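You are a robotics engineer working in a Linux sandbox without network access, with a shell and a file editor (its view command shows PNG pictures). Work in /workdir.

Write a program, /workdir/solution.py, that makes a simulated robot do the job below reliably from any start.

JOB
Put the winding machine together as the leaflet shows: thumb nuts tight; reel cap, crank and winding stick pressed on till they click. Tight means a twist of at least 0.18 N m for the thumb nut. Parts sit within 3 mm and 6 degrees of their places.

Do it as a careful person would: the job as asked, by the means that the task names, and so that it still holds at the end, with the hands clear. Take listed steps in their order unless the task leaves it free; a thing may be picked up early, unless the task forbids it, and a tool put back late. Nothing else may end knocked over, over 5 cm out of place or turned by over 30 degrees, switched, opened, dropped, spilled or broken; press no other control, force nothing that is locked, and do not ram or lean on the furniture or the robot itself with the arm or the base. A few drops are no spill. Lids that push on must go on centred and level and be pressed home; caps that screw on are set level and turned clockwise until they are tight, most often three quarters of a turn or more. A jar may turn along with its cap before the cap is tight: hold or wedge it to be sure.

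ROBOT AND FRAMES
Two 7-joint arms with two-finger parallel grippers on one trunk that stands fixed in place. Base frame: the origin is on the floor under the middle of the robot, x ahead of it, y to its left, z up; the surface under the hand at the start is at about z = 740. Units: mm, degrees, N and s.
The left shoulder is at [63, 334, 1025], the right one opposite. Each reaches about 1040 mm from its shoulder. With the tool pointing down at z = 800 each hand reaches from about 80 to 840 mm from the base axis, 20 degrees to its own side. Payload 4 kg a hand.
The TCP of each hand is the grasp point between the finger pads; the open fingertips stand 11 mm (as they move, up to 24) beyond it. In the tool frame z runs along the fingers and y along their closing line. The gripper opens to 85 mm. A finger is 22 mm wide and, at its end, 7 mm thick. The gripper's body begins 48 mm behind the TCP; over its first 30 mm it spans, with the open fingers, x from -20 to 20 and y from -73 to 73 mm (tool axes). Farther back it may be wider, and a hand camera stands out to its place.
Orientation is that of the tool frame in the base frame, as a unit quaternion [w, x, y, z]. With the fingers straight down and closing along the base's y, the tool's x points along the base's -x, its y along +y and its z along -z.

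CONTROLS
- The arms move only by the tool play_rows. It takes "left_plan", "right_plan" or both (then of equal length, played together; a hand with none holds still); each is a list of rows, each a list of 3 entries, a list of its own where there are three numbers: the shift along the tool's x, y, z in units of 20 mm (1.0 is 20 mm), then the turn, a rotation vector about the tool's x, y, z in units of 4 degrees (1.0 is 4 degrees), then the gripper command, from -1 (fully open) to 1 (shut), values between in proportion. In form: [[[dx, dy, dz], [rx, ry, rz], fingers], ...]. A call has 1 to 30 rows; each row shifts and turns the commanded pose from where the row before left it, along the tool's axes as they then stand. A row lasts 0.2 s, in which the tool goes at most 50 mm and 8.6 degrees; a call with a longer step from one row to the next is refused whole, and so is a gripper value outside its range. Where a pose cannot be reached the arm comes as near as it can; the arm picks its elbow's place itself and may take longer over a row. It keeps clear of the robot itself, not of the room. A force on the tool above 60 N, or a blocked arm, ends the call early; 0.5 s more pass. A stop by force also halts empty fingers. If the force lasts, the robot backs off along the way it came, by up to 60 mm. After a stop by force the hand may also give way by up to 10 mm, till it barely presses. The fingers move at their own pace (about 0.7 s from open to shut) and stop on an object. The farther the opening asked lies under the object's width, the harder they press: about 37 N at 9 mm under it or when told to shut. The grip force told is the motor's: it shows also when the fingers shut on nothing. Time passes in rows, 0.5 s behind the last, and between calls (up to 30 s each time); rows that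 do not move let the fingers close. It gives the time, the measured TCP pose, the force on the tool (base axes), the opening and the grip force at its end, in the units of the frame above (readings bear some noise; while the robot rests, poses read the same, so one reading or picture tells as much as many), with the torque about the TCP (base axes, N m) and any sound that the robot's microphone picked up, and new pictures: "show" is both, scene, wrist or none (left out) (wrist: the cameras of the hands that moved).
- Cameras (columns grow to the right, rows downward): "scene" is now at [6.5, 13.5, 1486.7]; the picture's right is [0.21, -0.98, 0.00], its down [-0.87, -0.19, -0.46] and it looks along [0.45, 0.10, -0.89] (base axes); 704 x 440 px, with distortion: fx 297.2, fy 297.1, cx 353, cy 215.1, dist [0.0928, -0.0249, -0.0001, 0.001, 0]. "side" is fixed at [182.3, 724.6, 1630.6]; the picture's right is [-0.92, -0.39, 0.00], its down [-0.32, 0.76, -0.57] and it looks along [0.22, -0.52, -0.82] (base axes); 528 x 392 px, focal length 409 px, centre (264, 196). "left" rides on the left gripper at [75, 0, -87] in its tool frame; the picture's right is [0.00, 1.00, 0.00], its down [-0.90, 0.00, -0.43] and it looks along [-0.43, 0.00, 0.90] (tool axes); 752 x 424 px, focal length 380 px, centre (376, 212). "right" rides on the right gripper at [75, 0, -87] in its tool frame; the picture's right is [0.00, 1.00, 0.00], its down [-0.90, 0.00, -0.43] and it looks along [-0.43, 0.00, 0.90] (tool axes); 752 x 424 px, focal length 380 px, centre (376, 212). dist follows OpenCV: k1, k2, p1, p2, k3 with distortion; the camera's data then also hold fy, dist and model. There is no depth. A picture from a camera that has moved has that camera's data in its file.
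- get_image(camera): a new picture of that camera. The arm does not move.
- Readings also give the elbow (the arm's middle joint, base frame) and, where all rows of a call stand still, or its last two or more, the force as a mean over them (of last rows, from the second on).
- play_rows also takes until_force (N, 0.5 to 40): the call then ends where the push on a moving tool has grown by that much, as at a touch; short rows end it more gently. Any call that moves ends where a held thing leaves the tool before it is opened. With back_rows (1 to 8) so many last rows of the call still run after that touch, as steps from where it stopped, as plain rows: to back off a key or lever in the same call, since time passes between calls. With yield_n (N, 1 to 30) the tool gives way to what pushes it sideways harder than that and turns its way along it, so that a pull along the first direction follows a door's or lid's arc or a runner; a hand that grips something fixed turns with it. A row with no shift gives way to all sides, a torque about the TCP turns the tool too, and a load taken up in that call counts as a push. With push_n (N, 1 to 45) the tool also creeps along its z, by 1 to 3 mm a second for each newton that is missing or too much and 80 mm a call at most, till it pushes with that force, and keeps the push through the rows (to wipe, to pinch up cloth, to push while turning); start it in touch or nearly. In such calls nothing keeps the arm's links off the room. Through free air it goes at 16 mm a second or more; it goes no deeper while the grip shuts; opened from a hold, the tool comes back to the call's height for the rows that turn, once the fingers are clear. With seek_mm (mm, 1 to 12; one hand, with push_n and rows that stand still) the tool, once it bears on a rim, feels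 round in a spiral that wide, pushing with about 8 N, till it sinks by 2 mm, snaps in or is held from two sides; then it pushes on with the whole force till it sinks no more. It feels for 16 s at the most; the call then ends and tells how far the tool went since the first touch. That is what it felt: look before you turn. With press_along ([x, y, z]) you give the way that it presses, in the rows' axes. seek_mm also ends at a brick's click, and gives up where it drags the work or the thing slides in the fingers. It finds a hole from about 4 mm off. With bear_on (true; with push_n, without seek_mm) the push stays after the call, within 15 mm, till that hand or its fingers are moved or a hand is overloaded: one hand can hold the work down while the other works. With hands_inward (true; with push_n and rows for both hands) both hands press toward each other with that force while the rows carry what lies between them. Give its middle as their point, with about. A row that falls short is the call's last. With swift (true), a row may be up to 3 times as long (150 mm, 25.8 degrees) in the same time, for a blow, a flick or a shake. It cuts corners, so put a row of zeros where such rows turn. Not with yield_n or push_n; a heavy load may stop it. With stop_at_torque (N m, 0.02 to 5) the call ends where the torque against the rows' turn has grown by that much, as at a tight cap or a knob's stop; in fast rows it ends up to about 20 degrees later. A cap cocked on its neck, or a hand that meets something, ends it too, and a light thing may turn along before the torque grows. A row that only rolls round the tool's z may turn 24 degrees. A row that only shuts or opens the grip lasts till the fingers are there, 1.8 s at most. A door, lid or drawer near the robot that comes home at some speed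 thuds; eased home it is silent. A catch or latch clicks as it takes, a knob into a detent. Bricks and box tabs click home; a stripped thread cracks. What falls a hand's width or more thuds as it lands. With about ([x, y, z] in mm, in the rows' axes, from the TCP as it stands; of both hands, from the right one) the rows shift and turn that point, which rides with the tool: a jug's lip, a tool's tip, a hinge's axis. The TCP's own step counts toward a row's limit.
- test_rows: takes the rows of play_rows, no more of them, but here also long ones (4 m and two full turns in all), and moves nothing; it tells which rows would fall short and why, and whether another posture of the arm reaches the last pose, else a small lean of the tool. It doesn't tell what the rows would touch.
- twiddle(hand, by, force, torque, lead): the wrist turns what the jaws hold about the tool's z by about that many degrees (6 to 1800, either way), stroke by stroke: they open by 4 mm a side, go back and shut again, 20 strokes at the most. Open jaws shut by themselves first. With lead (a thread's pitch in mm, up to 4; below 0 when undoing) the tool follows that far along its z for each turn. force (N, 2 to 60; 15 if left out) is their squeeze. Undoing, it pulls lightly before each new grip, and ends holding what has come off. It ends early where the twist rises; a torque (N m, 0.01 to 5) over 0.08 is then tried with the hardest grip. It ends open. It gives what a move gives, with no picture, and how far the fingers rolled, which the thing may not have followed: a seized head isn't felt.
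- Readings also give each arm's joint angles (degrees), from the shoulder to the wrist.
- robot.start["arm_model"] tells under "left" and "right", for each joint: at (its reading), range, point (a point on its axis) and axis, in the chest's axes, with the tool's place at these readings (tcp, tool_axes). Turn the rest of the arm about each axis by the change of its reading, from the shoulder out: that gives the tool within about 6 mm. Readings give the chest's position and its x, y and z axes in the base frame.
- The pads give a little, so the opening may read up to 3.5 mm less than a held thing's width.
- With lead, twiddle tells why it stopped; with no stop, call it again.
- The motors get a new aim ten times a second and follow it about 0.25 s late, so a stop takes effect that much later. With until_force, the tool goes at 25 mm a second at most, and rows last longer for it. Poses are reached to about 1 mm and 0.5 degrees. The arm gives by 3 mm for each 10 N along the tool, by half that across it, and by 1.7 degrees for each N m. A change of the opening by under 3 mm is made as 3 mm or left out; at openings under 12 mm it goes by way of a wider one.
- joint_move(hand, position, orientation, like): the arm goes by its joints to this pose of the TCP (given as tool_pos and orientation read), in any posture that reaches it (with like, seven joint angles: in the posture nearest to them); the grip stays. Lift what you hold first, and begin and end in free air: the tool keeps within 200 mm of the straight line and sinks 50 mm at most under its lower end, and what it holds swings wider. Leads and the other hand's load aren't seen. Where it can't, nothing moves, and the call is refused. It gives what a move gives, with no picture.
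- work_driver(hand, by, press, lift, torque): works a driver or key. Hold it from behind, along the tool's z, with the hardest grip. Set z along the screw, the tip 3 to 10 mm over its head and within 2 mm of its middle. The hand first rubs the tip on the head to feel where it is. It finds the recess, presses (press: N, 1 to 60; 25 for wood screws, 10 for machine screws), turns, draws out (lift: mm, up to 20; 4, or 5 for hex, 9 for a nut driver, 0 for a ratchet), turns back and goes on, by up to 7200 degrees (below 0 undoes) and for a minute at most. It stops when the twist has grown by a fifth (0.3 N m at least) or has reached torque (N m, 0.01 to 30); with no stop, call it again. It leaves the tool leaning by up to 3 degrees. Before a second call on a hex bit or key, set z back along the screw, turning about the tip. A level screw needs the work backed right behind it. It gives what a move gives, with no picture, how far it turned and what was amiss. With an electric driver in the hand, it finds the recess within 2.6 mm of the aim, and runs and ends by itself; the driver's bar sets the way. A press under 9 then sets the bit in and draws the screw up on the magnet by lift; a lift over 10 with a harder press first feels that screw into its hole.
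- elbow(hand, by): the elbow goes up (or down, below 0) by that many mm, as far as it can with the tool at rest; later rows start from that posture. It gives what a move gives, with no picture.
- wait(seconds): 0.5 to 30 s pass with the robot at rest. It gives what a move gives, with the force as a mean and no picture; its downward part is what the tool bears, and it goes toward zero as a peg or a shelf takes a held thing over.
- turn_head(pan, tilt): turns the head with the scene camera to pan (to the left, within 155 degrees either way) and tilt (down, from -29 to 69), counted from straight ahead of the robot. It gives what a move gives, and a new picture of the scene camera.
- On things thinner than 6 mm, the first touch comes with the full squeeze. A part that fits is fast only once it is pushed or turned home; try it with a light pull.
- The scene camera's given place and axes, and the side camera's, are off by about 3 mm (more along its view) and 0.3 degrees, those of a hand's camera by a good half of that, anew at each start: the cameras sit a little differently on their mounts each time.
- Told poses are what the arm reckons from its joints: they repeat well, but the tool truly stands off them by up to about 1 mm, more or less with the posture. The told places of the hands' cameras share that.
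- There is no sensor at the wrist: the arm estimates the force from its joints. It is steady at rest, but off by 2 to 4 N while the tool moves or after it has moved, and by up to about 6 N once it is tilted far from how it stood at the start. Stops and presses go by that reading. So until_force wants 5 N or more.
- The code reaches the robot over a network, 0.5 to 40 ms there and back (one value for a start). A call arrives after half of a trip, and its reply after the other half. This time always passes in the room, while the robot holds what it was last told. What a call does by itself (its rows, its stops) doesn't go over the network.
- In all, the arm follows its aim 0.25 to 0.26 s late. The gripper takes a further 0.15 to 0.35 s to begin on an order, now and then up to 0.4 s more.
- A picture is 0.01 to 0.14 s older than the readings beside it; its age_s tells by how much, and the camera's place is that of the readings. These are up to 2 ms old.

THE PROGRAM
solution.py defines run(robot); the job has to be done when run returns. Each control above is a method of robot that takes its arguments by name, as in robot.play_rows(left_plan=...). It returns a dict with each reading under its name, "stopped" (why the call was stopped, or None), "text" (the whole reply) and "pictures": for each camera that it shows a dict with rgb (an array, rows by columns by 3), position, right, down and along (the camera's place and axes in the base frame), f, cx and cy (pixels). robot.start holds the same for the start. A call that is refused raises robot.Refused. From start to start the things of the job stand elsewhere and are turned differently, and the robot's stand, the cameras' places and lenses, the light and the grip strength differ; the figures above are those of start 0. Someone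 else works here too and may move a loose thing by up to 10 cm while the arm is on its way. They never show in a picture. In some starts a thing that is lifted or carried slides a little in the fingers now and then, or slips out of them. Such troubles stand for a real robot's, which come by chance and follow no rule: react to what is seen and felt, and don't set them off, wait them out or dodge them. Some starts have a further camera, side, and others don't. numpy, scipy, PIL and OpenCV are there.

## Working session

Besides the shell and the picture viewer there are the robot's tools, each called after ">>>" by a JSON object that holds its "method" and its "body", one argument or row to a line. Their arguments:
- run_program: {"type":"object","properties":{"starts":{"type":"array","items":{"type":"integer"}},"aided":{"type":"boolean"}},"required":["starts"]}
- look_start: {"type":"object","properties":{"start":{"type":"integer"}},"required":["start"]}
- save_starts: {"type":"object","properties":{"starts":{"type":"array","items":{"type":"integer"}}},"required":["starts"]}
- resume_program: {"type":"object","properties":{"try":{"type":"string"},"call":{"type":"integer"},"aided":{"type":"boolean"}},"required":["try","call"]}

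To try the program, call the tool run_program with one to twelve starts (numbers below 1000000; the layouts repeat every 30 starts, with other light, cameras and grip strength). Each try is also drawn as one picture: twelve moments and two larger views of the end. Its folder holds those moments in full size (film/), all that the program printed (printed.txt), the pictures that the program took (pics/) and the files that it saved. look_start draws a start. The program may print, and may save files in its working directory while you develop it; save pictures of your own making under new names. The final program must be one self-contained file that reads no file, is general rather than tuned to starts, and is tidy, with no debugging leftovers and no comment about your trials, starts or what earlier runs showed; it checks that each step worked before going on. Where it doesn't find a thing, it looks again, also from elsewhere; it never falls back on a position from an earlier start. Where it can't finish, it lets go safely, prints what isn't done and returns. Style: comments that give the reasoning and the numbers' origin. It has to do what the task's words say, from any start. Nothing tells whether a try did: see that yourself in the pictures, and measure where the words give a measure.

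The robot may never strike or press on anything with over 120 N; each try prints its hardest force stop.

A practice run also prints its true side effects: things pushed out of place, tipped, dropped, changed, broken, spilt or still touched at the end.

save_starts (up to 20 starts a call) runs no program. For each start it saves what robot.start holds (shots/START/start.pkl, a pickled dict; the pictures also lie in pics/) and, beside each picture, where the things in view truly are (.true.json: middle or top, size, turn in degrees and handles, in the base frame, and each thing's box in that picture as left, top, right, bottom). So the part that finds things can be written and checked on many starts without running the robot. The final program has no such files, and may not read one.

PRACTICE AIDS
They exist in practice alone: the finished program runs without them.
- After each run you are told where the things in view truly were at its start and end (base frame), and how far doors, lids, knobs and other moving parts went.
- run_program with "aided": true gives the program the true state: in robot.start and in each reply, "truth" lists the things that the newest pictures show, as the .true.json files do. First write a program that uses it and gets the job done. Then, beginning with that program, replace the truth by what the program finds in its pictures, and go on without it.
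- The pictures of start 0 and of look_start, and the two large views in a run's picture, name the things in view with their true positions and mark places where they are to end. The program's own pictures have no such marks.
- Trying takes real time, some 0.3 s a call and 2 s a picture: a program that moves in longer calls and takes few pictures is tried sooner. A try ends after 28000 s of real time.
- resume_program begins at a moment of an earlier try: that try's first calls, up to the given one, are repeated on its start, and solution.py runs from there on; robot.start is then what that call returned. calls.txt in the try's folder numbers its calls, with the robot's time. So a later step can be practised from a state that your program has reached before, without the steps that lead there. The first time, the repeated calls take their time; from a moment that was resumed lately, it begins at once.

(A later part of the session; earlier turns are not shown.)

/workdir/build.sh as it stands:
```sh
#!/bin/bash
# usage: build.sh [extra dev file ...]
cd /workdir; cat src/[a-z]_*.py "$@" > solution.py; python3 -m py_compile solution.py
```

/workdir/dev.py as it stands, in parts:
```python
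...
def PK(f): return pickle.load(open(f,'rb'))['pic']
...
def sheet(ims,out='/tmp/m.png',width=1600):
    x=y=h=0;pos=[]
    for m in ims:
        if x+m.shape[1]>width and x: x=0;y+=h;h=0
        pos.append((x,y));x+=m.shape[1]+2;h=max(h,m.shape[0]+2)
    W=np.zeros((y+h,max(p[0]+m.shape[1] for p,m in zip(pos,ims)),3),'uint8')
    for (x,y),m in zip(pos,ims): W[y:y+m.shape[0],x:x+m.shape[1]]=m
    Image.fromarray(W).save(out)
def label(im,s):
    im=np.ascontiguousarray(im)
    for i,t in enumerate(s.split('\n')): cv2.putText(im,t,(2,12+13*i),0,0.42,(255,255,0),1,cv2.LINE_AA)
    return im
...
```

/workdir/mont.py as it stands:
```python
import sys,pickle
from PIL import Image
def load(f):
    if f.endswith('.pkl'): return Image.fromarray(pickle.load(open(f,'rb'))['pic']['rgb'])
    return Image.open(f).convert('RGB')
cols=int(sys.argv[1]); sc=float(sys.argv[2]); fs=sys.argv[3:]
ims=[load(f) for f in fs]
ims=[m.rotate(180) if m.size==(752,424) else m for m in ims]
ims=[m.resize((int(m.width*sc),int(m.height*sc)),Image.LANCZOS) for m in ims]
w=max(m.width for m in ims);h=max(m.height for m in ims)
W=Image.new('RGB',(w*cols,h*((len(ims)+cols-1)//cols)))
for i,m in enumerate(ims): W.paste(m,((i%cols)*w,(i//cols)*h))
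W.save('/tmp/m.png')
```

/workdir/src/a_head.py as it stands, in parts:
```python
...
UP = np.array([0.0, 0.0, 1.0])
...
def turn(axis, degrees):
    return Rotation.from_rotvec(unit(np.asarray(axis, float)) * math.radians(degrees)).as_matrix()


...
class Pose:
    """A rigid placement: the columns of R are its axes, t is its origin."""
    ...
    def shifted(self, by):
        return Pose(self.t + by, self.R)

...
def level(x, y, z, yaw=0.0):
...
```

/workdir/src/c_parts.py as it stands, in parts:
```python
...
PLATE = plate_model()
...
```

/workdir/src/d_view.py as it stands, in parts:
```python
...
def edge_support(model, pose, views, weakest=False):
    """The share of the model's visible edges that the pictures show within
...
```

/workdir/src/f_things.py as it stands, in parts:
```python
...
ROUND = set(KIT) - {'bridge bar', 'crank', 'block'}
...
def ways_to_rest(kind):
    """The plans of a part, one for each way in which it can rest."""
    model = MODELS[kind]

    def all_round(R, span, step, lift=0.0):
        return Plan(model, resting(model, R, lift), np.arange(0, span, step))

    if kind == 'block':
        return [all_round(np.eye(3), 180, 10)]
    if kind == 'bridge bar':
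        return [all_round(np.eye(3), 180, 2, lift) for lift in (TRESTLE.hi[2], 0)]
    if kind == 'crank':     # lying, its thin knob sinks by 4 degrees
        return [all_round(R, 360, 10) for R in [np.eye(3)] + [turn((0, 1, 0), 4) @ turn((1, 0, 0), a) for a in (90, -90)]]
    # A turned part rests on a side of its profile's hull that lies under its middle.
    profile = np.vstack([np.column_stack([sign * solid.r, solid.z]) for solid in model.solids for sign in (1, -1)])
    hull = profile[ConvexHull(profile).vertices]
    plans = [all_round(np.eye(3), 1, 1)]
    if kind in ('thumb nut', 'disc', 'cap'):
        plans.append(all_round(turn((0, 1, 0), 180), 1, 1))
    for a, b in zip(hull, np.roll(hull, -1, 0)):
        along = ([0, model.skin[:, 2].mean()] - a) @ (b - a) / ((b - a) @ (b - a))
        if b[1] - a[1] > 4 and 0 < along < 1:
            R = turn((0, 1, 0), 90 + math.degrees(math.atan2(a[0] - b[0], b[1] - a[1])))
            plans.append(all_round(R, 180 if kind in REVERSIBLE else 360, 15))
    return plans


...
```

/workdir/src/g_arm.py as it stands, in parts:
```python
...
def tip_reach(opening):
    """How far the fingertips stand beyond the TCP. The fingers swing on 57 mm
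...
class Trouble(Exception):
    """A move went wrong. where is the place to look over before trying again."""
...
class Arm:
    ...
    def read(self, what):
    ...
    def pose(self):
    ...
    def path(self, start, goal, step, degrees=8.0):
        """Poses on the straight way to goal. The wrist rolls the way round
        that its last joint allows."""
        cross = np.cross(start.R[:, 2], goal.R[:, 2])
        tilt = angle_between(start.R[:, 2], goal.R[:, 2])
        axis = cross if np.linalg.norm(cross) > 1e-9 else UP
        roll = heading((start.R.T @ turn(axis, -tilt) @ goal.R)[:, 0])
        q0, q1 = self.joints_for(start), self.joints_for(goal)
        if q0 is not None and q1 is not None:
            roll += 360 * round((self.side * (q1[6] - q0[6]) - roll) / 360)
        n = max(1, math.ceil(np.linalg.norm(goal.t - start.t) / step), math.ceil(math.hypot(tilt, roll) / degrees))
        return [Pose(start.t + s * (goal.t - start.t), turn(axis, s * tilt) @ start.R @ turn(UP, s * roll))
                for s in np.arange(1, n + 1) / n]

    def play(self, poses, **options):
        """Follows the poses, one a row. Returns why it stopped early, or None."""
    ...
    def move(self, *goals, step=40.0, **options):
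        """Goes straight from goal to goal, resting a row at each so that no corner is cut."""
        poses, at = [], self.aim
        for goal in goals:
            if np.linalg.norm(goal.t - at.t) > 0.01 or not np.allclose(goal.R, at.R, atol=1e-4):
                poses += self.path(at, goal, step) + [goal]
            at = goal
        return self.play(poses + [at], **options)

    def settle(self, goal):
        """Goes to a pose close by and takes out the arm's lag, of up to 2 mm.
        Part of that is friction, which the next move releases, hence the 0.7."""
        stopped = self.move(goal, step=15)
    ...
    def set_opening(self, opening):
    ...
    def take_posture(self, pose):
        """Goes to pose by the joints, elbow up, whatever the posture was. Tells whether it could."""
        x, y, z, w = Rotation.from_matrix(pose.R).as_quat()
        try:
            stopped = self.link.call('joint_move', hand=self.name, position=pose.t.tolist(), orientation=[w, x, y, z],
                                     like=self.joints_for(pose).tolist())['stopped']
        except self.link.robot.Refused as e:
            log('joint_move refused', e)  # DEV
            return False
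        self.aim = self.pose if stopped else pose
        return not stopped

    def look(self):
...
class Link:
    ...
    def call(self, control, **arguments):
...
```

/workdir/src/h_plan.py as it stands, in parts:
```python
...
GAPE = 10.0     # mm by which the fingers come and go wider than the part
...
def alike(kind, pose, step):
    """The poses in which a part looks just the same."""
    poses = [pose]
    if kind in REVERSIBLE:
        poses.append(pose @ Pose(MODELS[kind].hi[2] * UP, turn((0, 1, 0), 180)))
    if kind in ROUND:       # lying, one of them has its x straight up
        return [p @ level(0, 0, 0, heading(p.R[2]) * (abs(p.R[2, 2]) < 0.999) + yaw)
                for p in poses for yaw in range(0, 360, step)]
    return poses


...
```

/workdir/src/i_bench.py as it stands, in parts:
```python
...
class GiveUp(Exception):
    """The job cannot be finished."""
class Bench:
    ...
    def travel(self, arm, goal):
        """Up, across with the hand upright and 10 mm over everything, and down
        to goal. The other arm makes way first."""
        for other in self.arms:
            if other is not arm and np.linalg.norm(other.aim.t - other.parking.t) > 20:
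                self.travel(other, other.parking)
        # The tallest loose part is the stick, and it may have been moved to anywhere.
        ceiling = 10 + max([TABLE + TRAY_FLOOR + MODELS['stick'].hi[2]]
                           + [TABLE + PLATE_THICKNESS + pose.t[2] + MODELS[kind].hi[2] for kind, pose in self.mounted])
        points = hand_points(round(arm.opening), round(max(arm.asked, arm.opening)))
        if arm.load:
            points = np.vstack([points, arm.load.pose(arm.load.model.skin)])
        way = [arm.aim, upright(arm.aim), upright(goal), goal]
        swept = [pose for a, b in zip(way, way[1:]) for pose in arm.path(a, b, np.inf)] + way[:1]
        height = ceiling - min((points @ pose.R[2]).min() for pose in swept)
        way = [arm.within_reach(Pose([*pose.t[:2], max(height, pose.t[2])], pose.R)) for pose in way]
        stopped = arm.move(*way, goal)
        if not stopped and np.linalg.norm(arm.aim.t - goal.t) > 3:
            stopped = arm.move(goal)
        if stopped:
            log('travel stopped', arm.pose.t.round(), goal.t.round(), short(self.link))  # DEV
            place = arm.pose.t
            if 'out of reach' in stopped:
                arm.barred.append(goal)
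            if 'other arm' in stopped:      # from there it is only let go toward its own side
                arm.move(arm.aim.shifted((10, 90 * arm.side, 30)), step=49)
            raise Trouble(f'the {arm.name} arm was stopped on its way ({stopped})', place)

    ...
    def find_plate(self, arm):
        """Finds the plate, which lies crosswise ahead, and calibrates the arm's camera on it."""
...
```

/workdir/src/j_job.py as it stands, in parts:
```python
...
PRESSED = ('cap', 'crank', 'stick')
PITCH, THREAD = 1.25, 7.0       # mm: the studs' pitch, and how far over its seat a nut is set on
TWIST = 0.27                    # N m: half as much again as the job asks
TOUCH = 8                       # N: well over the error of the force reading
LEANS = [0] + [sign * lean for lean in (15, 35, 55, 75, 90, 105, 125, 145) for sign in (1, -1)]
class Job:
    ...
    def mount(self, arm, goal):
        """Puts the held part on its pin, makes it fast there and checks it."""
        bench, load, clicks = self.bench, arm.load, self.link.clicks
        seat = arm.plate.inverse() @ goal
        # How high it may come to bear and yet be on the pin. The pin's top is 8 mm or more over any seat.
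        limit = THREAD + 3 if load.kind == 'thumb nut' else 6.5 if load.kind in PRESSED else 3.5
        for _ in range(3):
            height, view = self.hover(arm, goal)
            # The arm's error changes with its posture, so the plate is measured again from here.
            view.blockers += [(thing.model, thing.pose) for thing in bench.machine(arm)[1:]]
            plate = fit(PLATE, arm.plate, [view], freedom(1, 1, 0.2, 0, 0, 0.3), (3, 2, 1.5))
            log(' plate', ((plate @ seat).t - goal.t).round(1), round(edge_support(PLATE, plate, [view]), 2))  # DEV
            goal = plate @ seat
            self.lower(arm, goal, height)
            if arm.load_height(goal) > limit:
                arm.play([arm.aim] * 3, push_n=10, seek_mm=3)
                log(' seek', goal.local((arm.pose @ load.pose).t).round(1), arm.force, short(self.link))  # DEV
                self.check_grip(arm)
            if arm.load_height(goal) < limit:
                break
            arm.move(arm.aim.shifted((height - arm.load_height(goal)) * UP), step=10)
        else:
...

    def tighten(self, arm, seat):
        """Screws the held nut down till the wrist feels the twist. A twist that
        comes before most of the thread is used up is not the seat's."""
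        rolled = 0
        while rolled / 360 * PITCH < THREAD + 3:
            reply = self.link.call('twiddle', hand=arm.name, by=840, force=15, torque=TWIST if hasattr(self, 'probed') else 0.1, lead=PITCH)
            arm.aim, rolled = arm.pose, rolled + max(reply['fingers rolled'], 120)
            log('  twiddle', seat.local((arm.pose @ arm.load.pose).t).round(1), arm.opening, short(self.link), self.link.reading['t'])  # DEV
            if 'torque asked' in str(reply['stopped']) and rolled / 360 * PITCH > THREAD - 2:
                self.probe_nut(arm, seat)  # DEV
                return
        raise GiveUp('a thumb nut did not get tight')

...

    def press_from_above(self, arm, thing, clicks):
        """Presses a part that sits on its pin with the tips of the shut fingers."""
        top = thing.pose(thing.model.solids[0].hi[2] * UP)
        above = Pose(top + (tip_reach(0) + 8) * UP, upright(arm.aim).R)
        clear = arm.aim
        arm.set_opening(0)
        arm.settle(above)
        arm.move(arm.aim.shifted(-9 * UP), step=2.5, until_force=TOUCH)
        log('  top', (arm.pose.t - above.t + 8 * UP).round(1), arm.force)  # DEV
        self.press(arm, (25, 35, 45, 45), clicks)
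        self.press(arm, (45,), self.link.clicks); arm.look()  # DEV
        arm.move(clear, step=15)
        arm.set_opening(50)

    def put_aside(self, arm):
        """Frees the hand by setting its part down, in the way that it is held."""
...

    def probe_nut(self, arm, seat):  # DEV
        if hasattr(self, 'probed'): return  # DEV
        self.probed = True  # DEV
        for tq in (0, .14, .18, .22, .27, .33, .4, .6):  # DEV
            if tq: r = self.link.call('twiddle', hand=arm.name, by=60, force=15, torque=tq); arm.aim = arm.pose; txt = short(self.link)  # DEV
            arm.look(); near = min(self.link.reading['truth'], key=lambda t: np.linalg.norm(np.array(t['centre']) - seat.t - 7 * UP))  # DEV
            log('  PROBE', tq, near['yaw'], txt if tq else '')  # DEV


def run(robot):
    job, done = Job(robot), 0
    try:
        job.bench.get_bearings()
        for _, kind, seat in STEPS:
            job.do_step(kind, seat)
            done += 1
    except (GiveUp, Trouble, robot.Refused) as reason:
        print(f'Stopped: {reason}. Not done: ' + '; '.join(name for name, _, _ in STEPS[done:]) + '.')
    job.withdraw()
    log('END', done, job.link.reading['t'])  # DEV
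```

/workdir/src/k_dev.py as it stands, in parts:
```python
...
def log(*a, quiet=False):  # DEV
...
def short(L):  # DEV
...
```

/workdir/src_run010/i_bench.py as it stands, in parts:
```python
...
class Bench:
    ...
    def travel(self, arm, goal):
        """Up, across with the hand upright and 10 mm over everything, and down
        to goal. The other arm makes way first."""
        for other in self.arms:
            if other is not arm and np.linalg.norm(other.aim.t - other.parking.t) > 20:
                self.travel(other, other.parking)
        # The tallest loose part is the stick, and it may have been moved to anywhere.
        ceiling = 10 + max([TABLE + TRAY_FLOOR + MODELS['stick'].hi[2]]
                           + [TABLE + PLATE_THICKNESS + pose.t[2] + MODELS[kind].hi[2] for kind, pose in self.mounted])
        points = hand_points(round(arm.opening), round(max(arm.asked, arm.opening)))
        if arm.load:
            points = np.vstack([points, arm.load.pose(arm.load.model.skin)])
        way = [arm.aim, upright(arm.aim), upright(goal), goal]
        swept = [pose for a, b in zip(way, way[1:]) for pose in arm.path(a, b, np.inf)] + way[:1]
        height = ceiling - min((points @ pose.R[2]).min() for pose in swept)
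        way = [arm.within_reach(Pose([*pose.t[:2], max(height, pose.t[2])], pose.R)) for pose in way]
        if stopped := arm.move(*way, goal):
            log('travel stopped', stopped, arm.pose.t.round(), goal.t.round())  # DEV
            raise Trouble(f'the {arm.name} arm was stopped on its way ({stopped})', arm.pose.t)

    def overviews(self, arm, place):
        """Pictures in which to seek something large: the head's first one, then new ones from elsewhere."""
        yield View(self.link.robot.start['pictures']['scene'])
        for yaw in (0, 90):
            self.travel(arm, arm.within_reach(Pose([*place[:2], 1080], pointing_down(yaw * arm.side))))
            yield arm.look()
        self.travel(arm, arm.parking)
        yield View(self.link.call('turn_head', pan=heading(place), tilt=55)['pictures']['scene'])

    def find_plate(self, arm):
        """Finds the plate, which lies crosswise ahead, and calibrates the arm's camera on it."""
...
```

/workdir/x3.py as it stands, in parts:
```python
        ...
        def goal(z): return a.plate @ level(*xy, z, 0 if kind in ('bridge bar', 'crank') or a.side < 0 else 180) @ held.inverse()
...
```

```bash
cd /workdir; cat runs/01[012]_*/log.txt | awk '$2=="plate" && $3!="left" && $3!="right"{print $NF}' | sort -n | head -5 | tr '\n' ' '; cp -r src src_run012; python3 - <<'EOF'
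import re
def sub(f,a,b):
    s=open(f).read(); assert s.count(a)==1,(f,a,s.count(a)); open(f,'w').write(s.replace(a,b))
g='src/g_arm.py'; i='src/i_bench.py'; j='src/j_job.py'
sub(g,'''        if q0 is not None and q1 is not None:
            roll += 360 * round((self.side * (q1[6] - q0[6]) - roll) / 360)
''','''        if q0 is not None and q1 is not None:
            wrist = self.read('joint angles')[6] if start is self.aim else q0[6]
            roll += 360 * round((self.side * (q1[6] - wrist) - roll) / 360)
''')
sub(g,'''            at = goal
        return self.play(poses + [at], **options)
''','''            at = goal
        stopped = self.play(poses + [at], **options)
        if not stopped and not options and np.linalg.norm(self.aim.t - at.t) > 3:       # the aim was astray
            stopped = self.play(self.path(self.aim, at, step) + [at])
        return stopped
''')
sub(g,'''        except self.link.robot.Refused as e:
            log('joint_move refused', e)  # DEV
''','''        except self.link.robot.Refused:
            log('joint_move refused')  # DEV
''')
sub(i,'''        stopped = arm.move(*way, goal)
        if not stopped and np.linalg.norm(arm.aim.t - goal.t) > 3:
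            stopped = arm.move(goal)
        if stopped:
            log('travel stopped', arm.pose.t.round(), goal.t.round(), short(self.link))  # DEV
            place = arm.pose.t
            if 'out of reach' in stopped:
                arm.barred.append(goal)
            if 'other arm' in stopped:      # from there it is only let go toward its own side
                arm.move(arm.aim.shifted((10, 90 * arm.side, 30)), step=49)
''','''        if stopped := arm.move(*way, goal):
            log('travel stopped', arm.pose.t.round(), goal.t.round(), short(self.link))  # DEV
            place = arm.pose.t
            if 'other arm' in stopped:      # from there it is only let go toward its own side
                arm.move(arm.aim.shifted((10, 90 * arm.side, 30)), step=49)
            if 'out of reach' in stopped:
                # In trying, it may have wound itself into another posture. A move by
                # the joints undoes that, but needs free air all round.
                arm.barred.append(goal)
                arm.move(arm.aim.shifted((height - arm.aim.t[2] + 60) * UP))
                arm.move(Pose((430, arm.aim.t[1], 1080), arm.aim.R))
                if arm.pose.t[2] > height + 50:
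                    arm.take_posture(arm.parking)
''')
s=open(j).read()
a=s.index('    def tighten('); b=s.index('    def press_from_above(')
s=s[:a]+'''    def twiddle(self, arm, degrees, twist, hand):
        """Turns the nut, then brings the open fingers to the pose hand, for they
        creep up or down the nut by up to 3 mm a call and leave the wrist wound."""
        reply = self.link.call('twiddle', hand=arm.name, by=degrees, force=15, torque=twist, lead=PITCH)
        log('  twiddle', twist, (arm.pose.t - hand(0).t).round(1), arm.opening, arm.read('joint angles')[6], short(self.link), self.link.reading['t'])  # DEV
        arm.aim = arm.pose
        arm.set_opening(arm.load.hold.width + GAPE)
        arm.settle(hand(reply['fingers rolled']))
        return reply['fingers rolled'], str(reply['stopped'])

    def tighten(self, arm, seat):
        """Screws the held nut down till the wrist feels the twist. A twist that
        comes before most of the thread is used up is not the seat's."""
        start, done = arm.pose, 0.0
        for _ in range(8):
            def hand(rolled):       # fingertips 3.5 mm over the nut's foot
                height = max(THREAD - done - rolled / 360 * PITCH, 0) + 3.5 + tip_reach(arm.load.hold.width)
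                return Pose((*start.t[:2], seat.t[2] + height), start.R)
            rolled, stopped = self.twiddle(arm, 700, TIGHT, hand)
            done += rolled / 360 * PITCH
            if 'torque asked' in stopped and done > THREAD - 2:
                self.twiddle(arm, 30, FIRM, hand)
                return
            if done > THREAD + 4:
                break
        raise GiveUp('a thumb nut did not get tight')

    def press(self, arm, forces, clicks):
        """Pushes harder and harder till there is a click, giving way sideways so that the push stays straight."""
        for force in forces:
            if self.link.clicks == clicks:
                p0 = arm.pose.t  # DEV
                arm.play([arm.aim] * 8, push_n=force, yield_n=4)
                log('  press', force, (arm.pose.t - p0).round(1), arm.force, arm.opening, short(self.link))  # DEV
        arm.play([arm.aim] * 10, push_n=5)      # the push outlasts the call, so it is eased off
        log('  ease', arm.force, arm.opening, short(self.link))  # DEV

'''+s[b:]
a=s.index('\n    def probe_nut('); b=s.index('\n\ndef run(')
s=s[:a]+s[b:]
open(j,'w').write(s)
sub(j,'''        self.press(arm, (45,), self.link.clicks); arm.look()  # DEV
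''','')
sub(j,'''PITCH, THREAD = 1.25, 7.0       # mm: the studs' pitch, and how far over its seat a nut is set on
TWIST = 0.27                    # N m: half as much again as the job asks
''','''PITCH, THREAD = 1.25, 7.5       # mm: the studs' pitch, and how far over its seat a nut is set on
TIGHT, FIRM = 0.2, 0.33         # N m: a little over what the job asks, and about all that the fingers can pass on
''')
sub(j,'limit = THREAD + 3 if','limit = THREAD + 2.5 if')
EOF
grep -n "joint angles\|joints" runs/012_start120/printed.txt | head -3; python3 -c "
import pickle;s=pickle.load(open('/workdir/shots/12/start.pkl','rb'));print([k for k in s])"
```

```text
0.68 0.7 0.72 0.72 0.73 ['stopped', 'text', 't', 'left_tool_pos', 'left_orientation', 'left_ft_force', 'left_torque', 'left_grip_width', 'left_finger_force', 'left_joint angles', 'left_elbow', 'right_tool_pos', 'right_orientation', 'right_ft_force', 'right_torque', 'right_grip_width', 'right_finger_force', 'right_joint angles', 'right_elbow', 'chest position', 'chest axes', 'head pan, tilt', 'pictures', 'arm_model']
```

```bash
cd /workdir; python3 - <<'EOF'
def sub(f,a,b):
    s=open(f).read(); assert s.count(a)==1,(f,a,s.count(a)); open(f,'w').write(s.replace(a,b))
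j='src/j_job.py'; h='src/h_plan.py'
s=open(j).read()
a=s.index('    def twiddle('); b=s.index('    def press(self')
s=s[:a]+'''    def tighten(self, arm, seat):
        """Screws the held nut down till the wrist feels it tight, then gives it a firm last turn."""
        start, width, left, tight = arm.pose, arm.load.hold.width, THREAD, False
        for _ in range(9):
            degrees, twist = (30, FIRM) if tight else (700, TIGHT)
            reply = self.link.call('twiddle', hand=arm.name, by=degrees, force=15, torque=twist, lead=PITCH)
            left -= reply['fingers rolled'] / 360 * PITCH
            log('  twiddle', twist, (arm.pose.t - seat.t - (max(left, 0) + 27.5) * UP).round(1), arm.opening, arm.read('joint angles')[6], short(self.link), self.link.reading['t'])  # DEV
            # The fingers creep along the nut by up to 3 mm a call: their tips go back to 3.5 mm over its foot.
            arm.aim = arm.pose
            arm.set_opening(width + GAPE)
            arm.settle(Pose((*start.t[:2], seat.t[2] + max(left, 0) + 3.5 + tip_reach(width)), start.R))
            if tight:
                return
            if 'nothing' in str(reply['stopped']) and not reply['fingers rolled']:
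                arm.load = None
                raise Trouble('the thumb nut has left its stud', seat.t)
            # A twist that comes before most of the thread is used up is not the seat's.
            tight = 'torque asked' in str(reply['stopped']) and left < 2.5
        raise GiveUp('a thumb nut did not get tight')

'''+s[b:]
open(j,'w').write(s)
sub(j,'''            goal = plate @ seat
''','''            if edge_support(PLATE, plate, [view]) < 0.35:       # half of what it shows at its worst
                self.put_aside(arm)
                for each in bench.arms:
                    bench.find_plate(each)
                raise Trouble('the base plate was not where it had been seen')
            goal = plate @ seat
''')
sub(h,'''    if kind in ROUND:       # lying''','''    if kind == 'bridge bar':
        poses += [p @ level(0, 0, 0, 180) for p in poses]
    if kind in ROUND:       # lying''')
EOF
./build.sh; ls runs/003_start0/pics | head -30; python3 mont.py 1 2 start0/pics/000_scene.png
```

```text
000_left.json
000_left.png
000_right.json
000_right.png
000_scene.json
000_scene.png
000_side.json
000_side.png
002_right.json
002_right.png
004_right.json
004_right.png
007_right.json
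007_right.png
009_right.json
009_right.png
011_right.json
011_right.png
013_right.json
013_right.png
016_right.json
016_right.png
018_right.json
018_right.png
020_right.json
020_right.png
024_right.json
024_right.png
026_right.json
026_right.png
```

View /tmp/m.png

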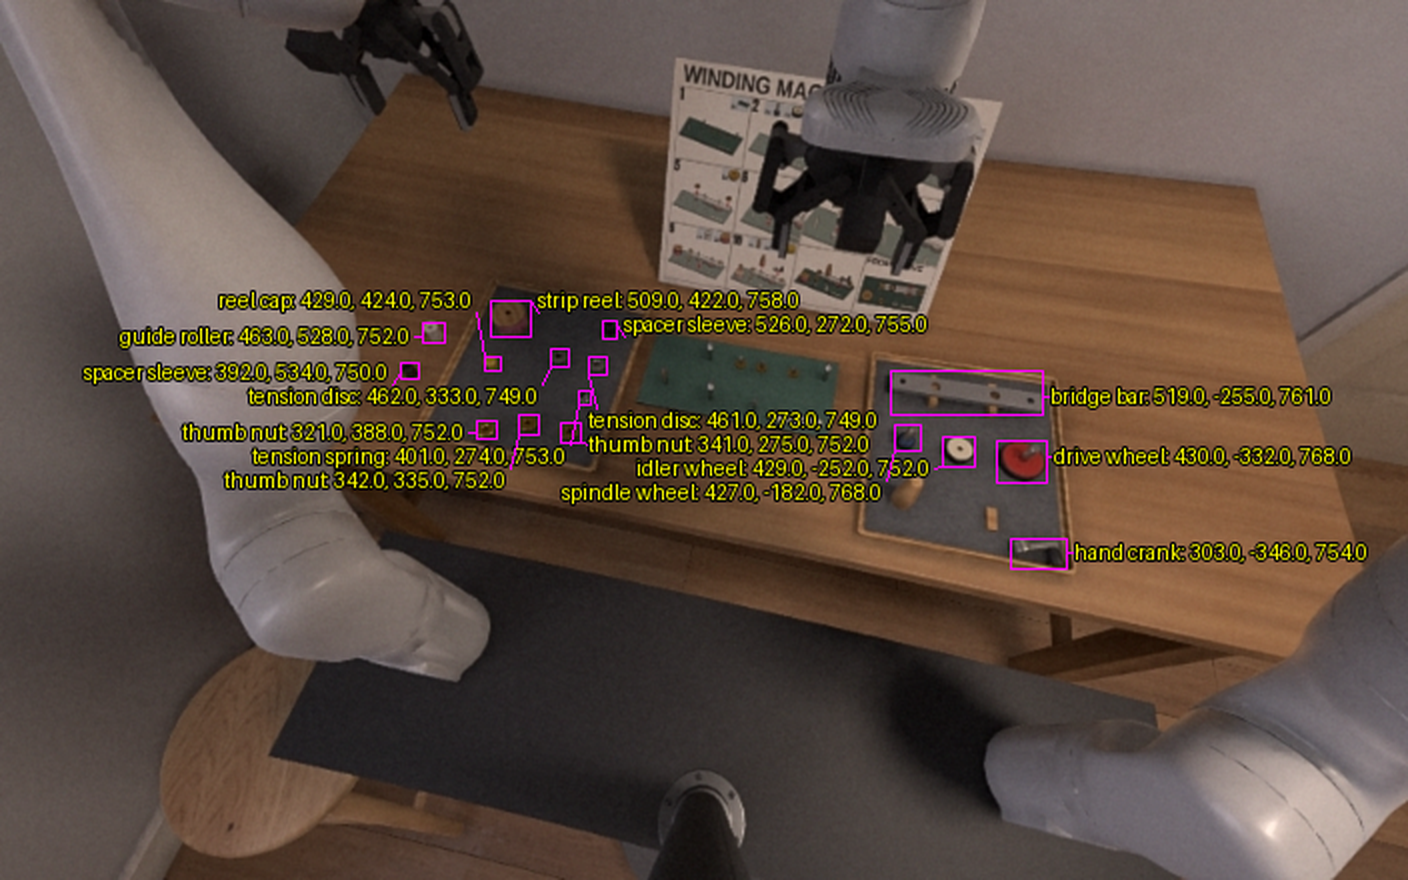

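```bash
cd /workdir; cat t_leaf.py | head -20; python3 - <<'EOF'
from dev import *
ims=[]
for k in range(9):
    p=PK(f'runs/003_start0/leaf{k}.pkl'); ims.append(label(cv2.resize(np.array(p['rgb'],'uint8'),None,fx=.7,fy=.7,interpolation=cv2.INTER_AREA),str(k)))
sheet(ims)
EOF
```

```text
from dev import *
# leaflet = white sheet: fit bottom line (z=740) and lean from scene + side pictures
out=[]
for s in range(30):
    st=pickle.load(open(f'shots/{s}/start.pkl','rb')); P=st['pictures']
    sc=View(P['scene']); plate,c=find_patch(sc,greenness,(280,130),(560,0,750),350,range(-120,-59,3))
    if s in (0,1,5,7,12,20) :
        ims=[]
        for n in ('scene','side'):
            if n not in P: continue
            v=View(P[n]); im=np.ascontiguousarray(P[n]['rgb']).copy()
            for (vv,z,col) in ((120,-10,(255,0,0)),(135,60,(0,255,0)),(150,120,(0,255,255)),(165,180,(255,0,255)),(180,240,(255,255,0))):
                uv=v.project(plate([(u,vv,z) for u in np.linspace(-200,200,21)]))
                for p in uv: cv2.circle(im,tuple(int(x) for x in p),1,col,-1)
            c=v.project(plate((0,130,60))).astype(int); x0=max(c[0]-170,0); y0=max(c[1]-120,0)
            out.append(label(im[y0:y0+240,x0:x0+340],f'{s} {n}'))
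sheet(out,width=1400)
```

View /tmp/m.png

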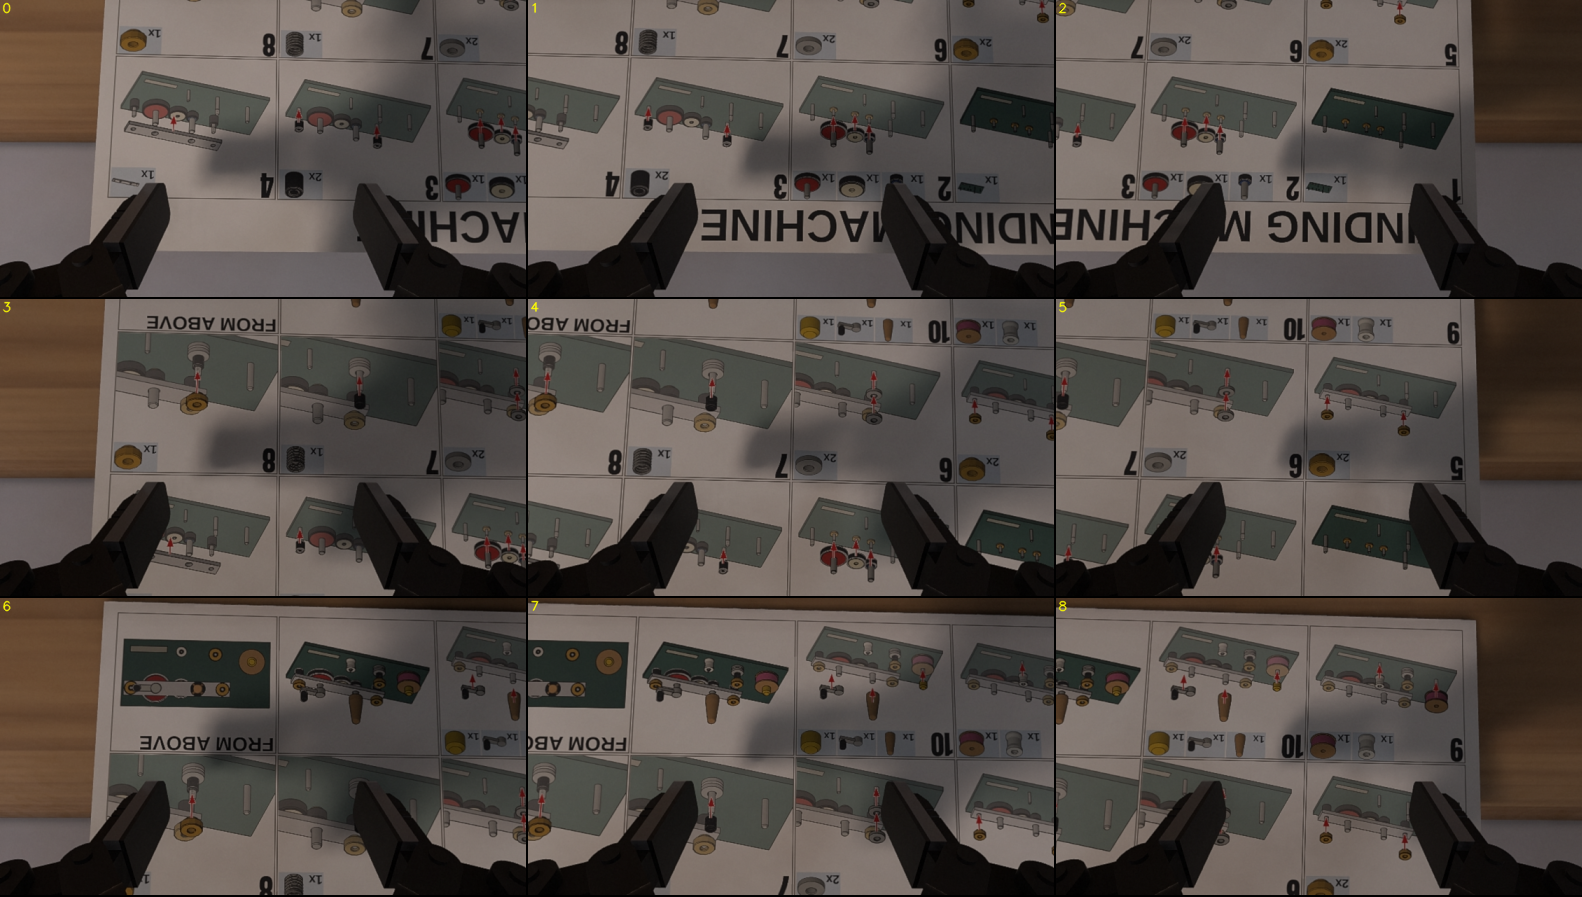

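```bash
cd /workdir; python3 - <<'EOF'
from dev import *
ims=[]
def crop(k,x0,y0,x1,y1,sc):
    im=np.array(PK(f'runs/003_start0/leaf{k}.pkl')['rgb'])[y0:y1,x0:x1][::-1,::-1]
    return cv2.resize(np.clip(im*1.8,0,255).astype('uint8'),None,fx=sc,fy=sc,interpolation=cv2.INTER_CUBIC)
sheet([crop(4,440,80,550,200,4.5),crop(4,210,70,320,200,4.2),crop(3,230,55,340,175,4.5),crop(4,375,215,460,255,5)])
EOF
```

```text
(no output)
```

View /tmp/m.png

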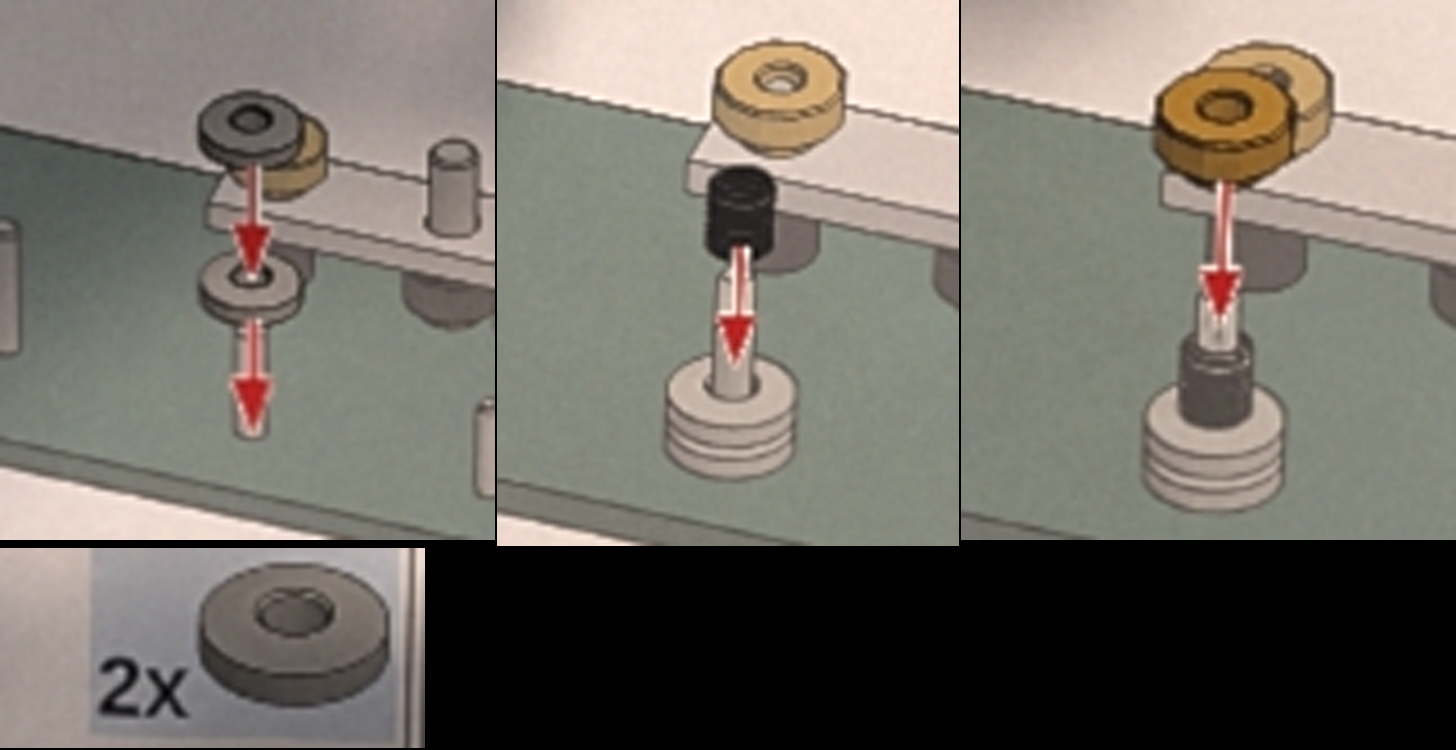

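```bash
cd /workdir
pkill -f "free -m"; rm /tmp/mem.txt; (nohup sh -c 'for i in $(seq 1 500); do echo $(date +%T) $(free -m | sed -n 2p) >> /tmp/mem.txt; sleep 10; done' > /dev/null 2>&1 &); ./build.sh; python3 -m pyflakes solution.py 2>&1 | head
```

```text
python3.13: No module named pyflakes
```

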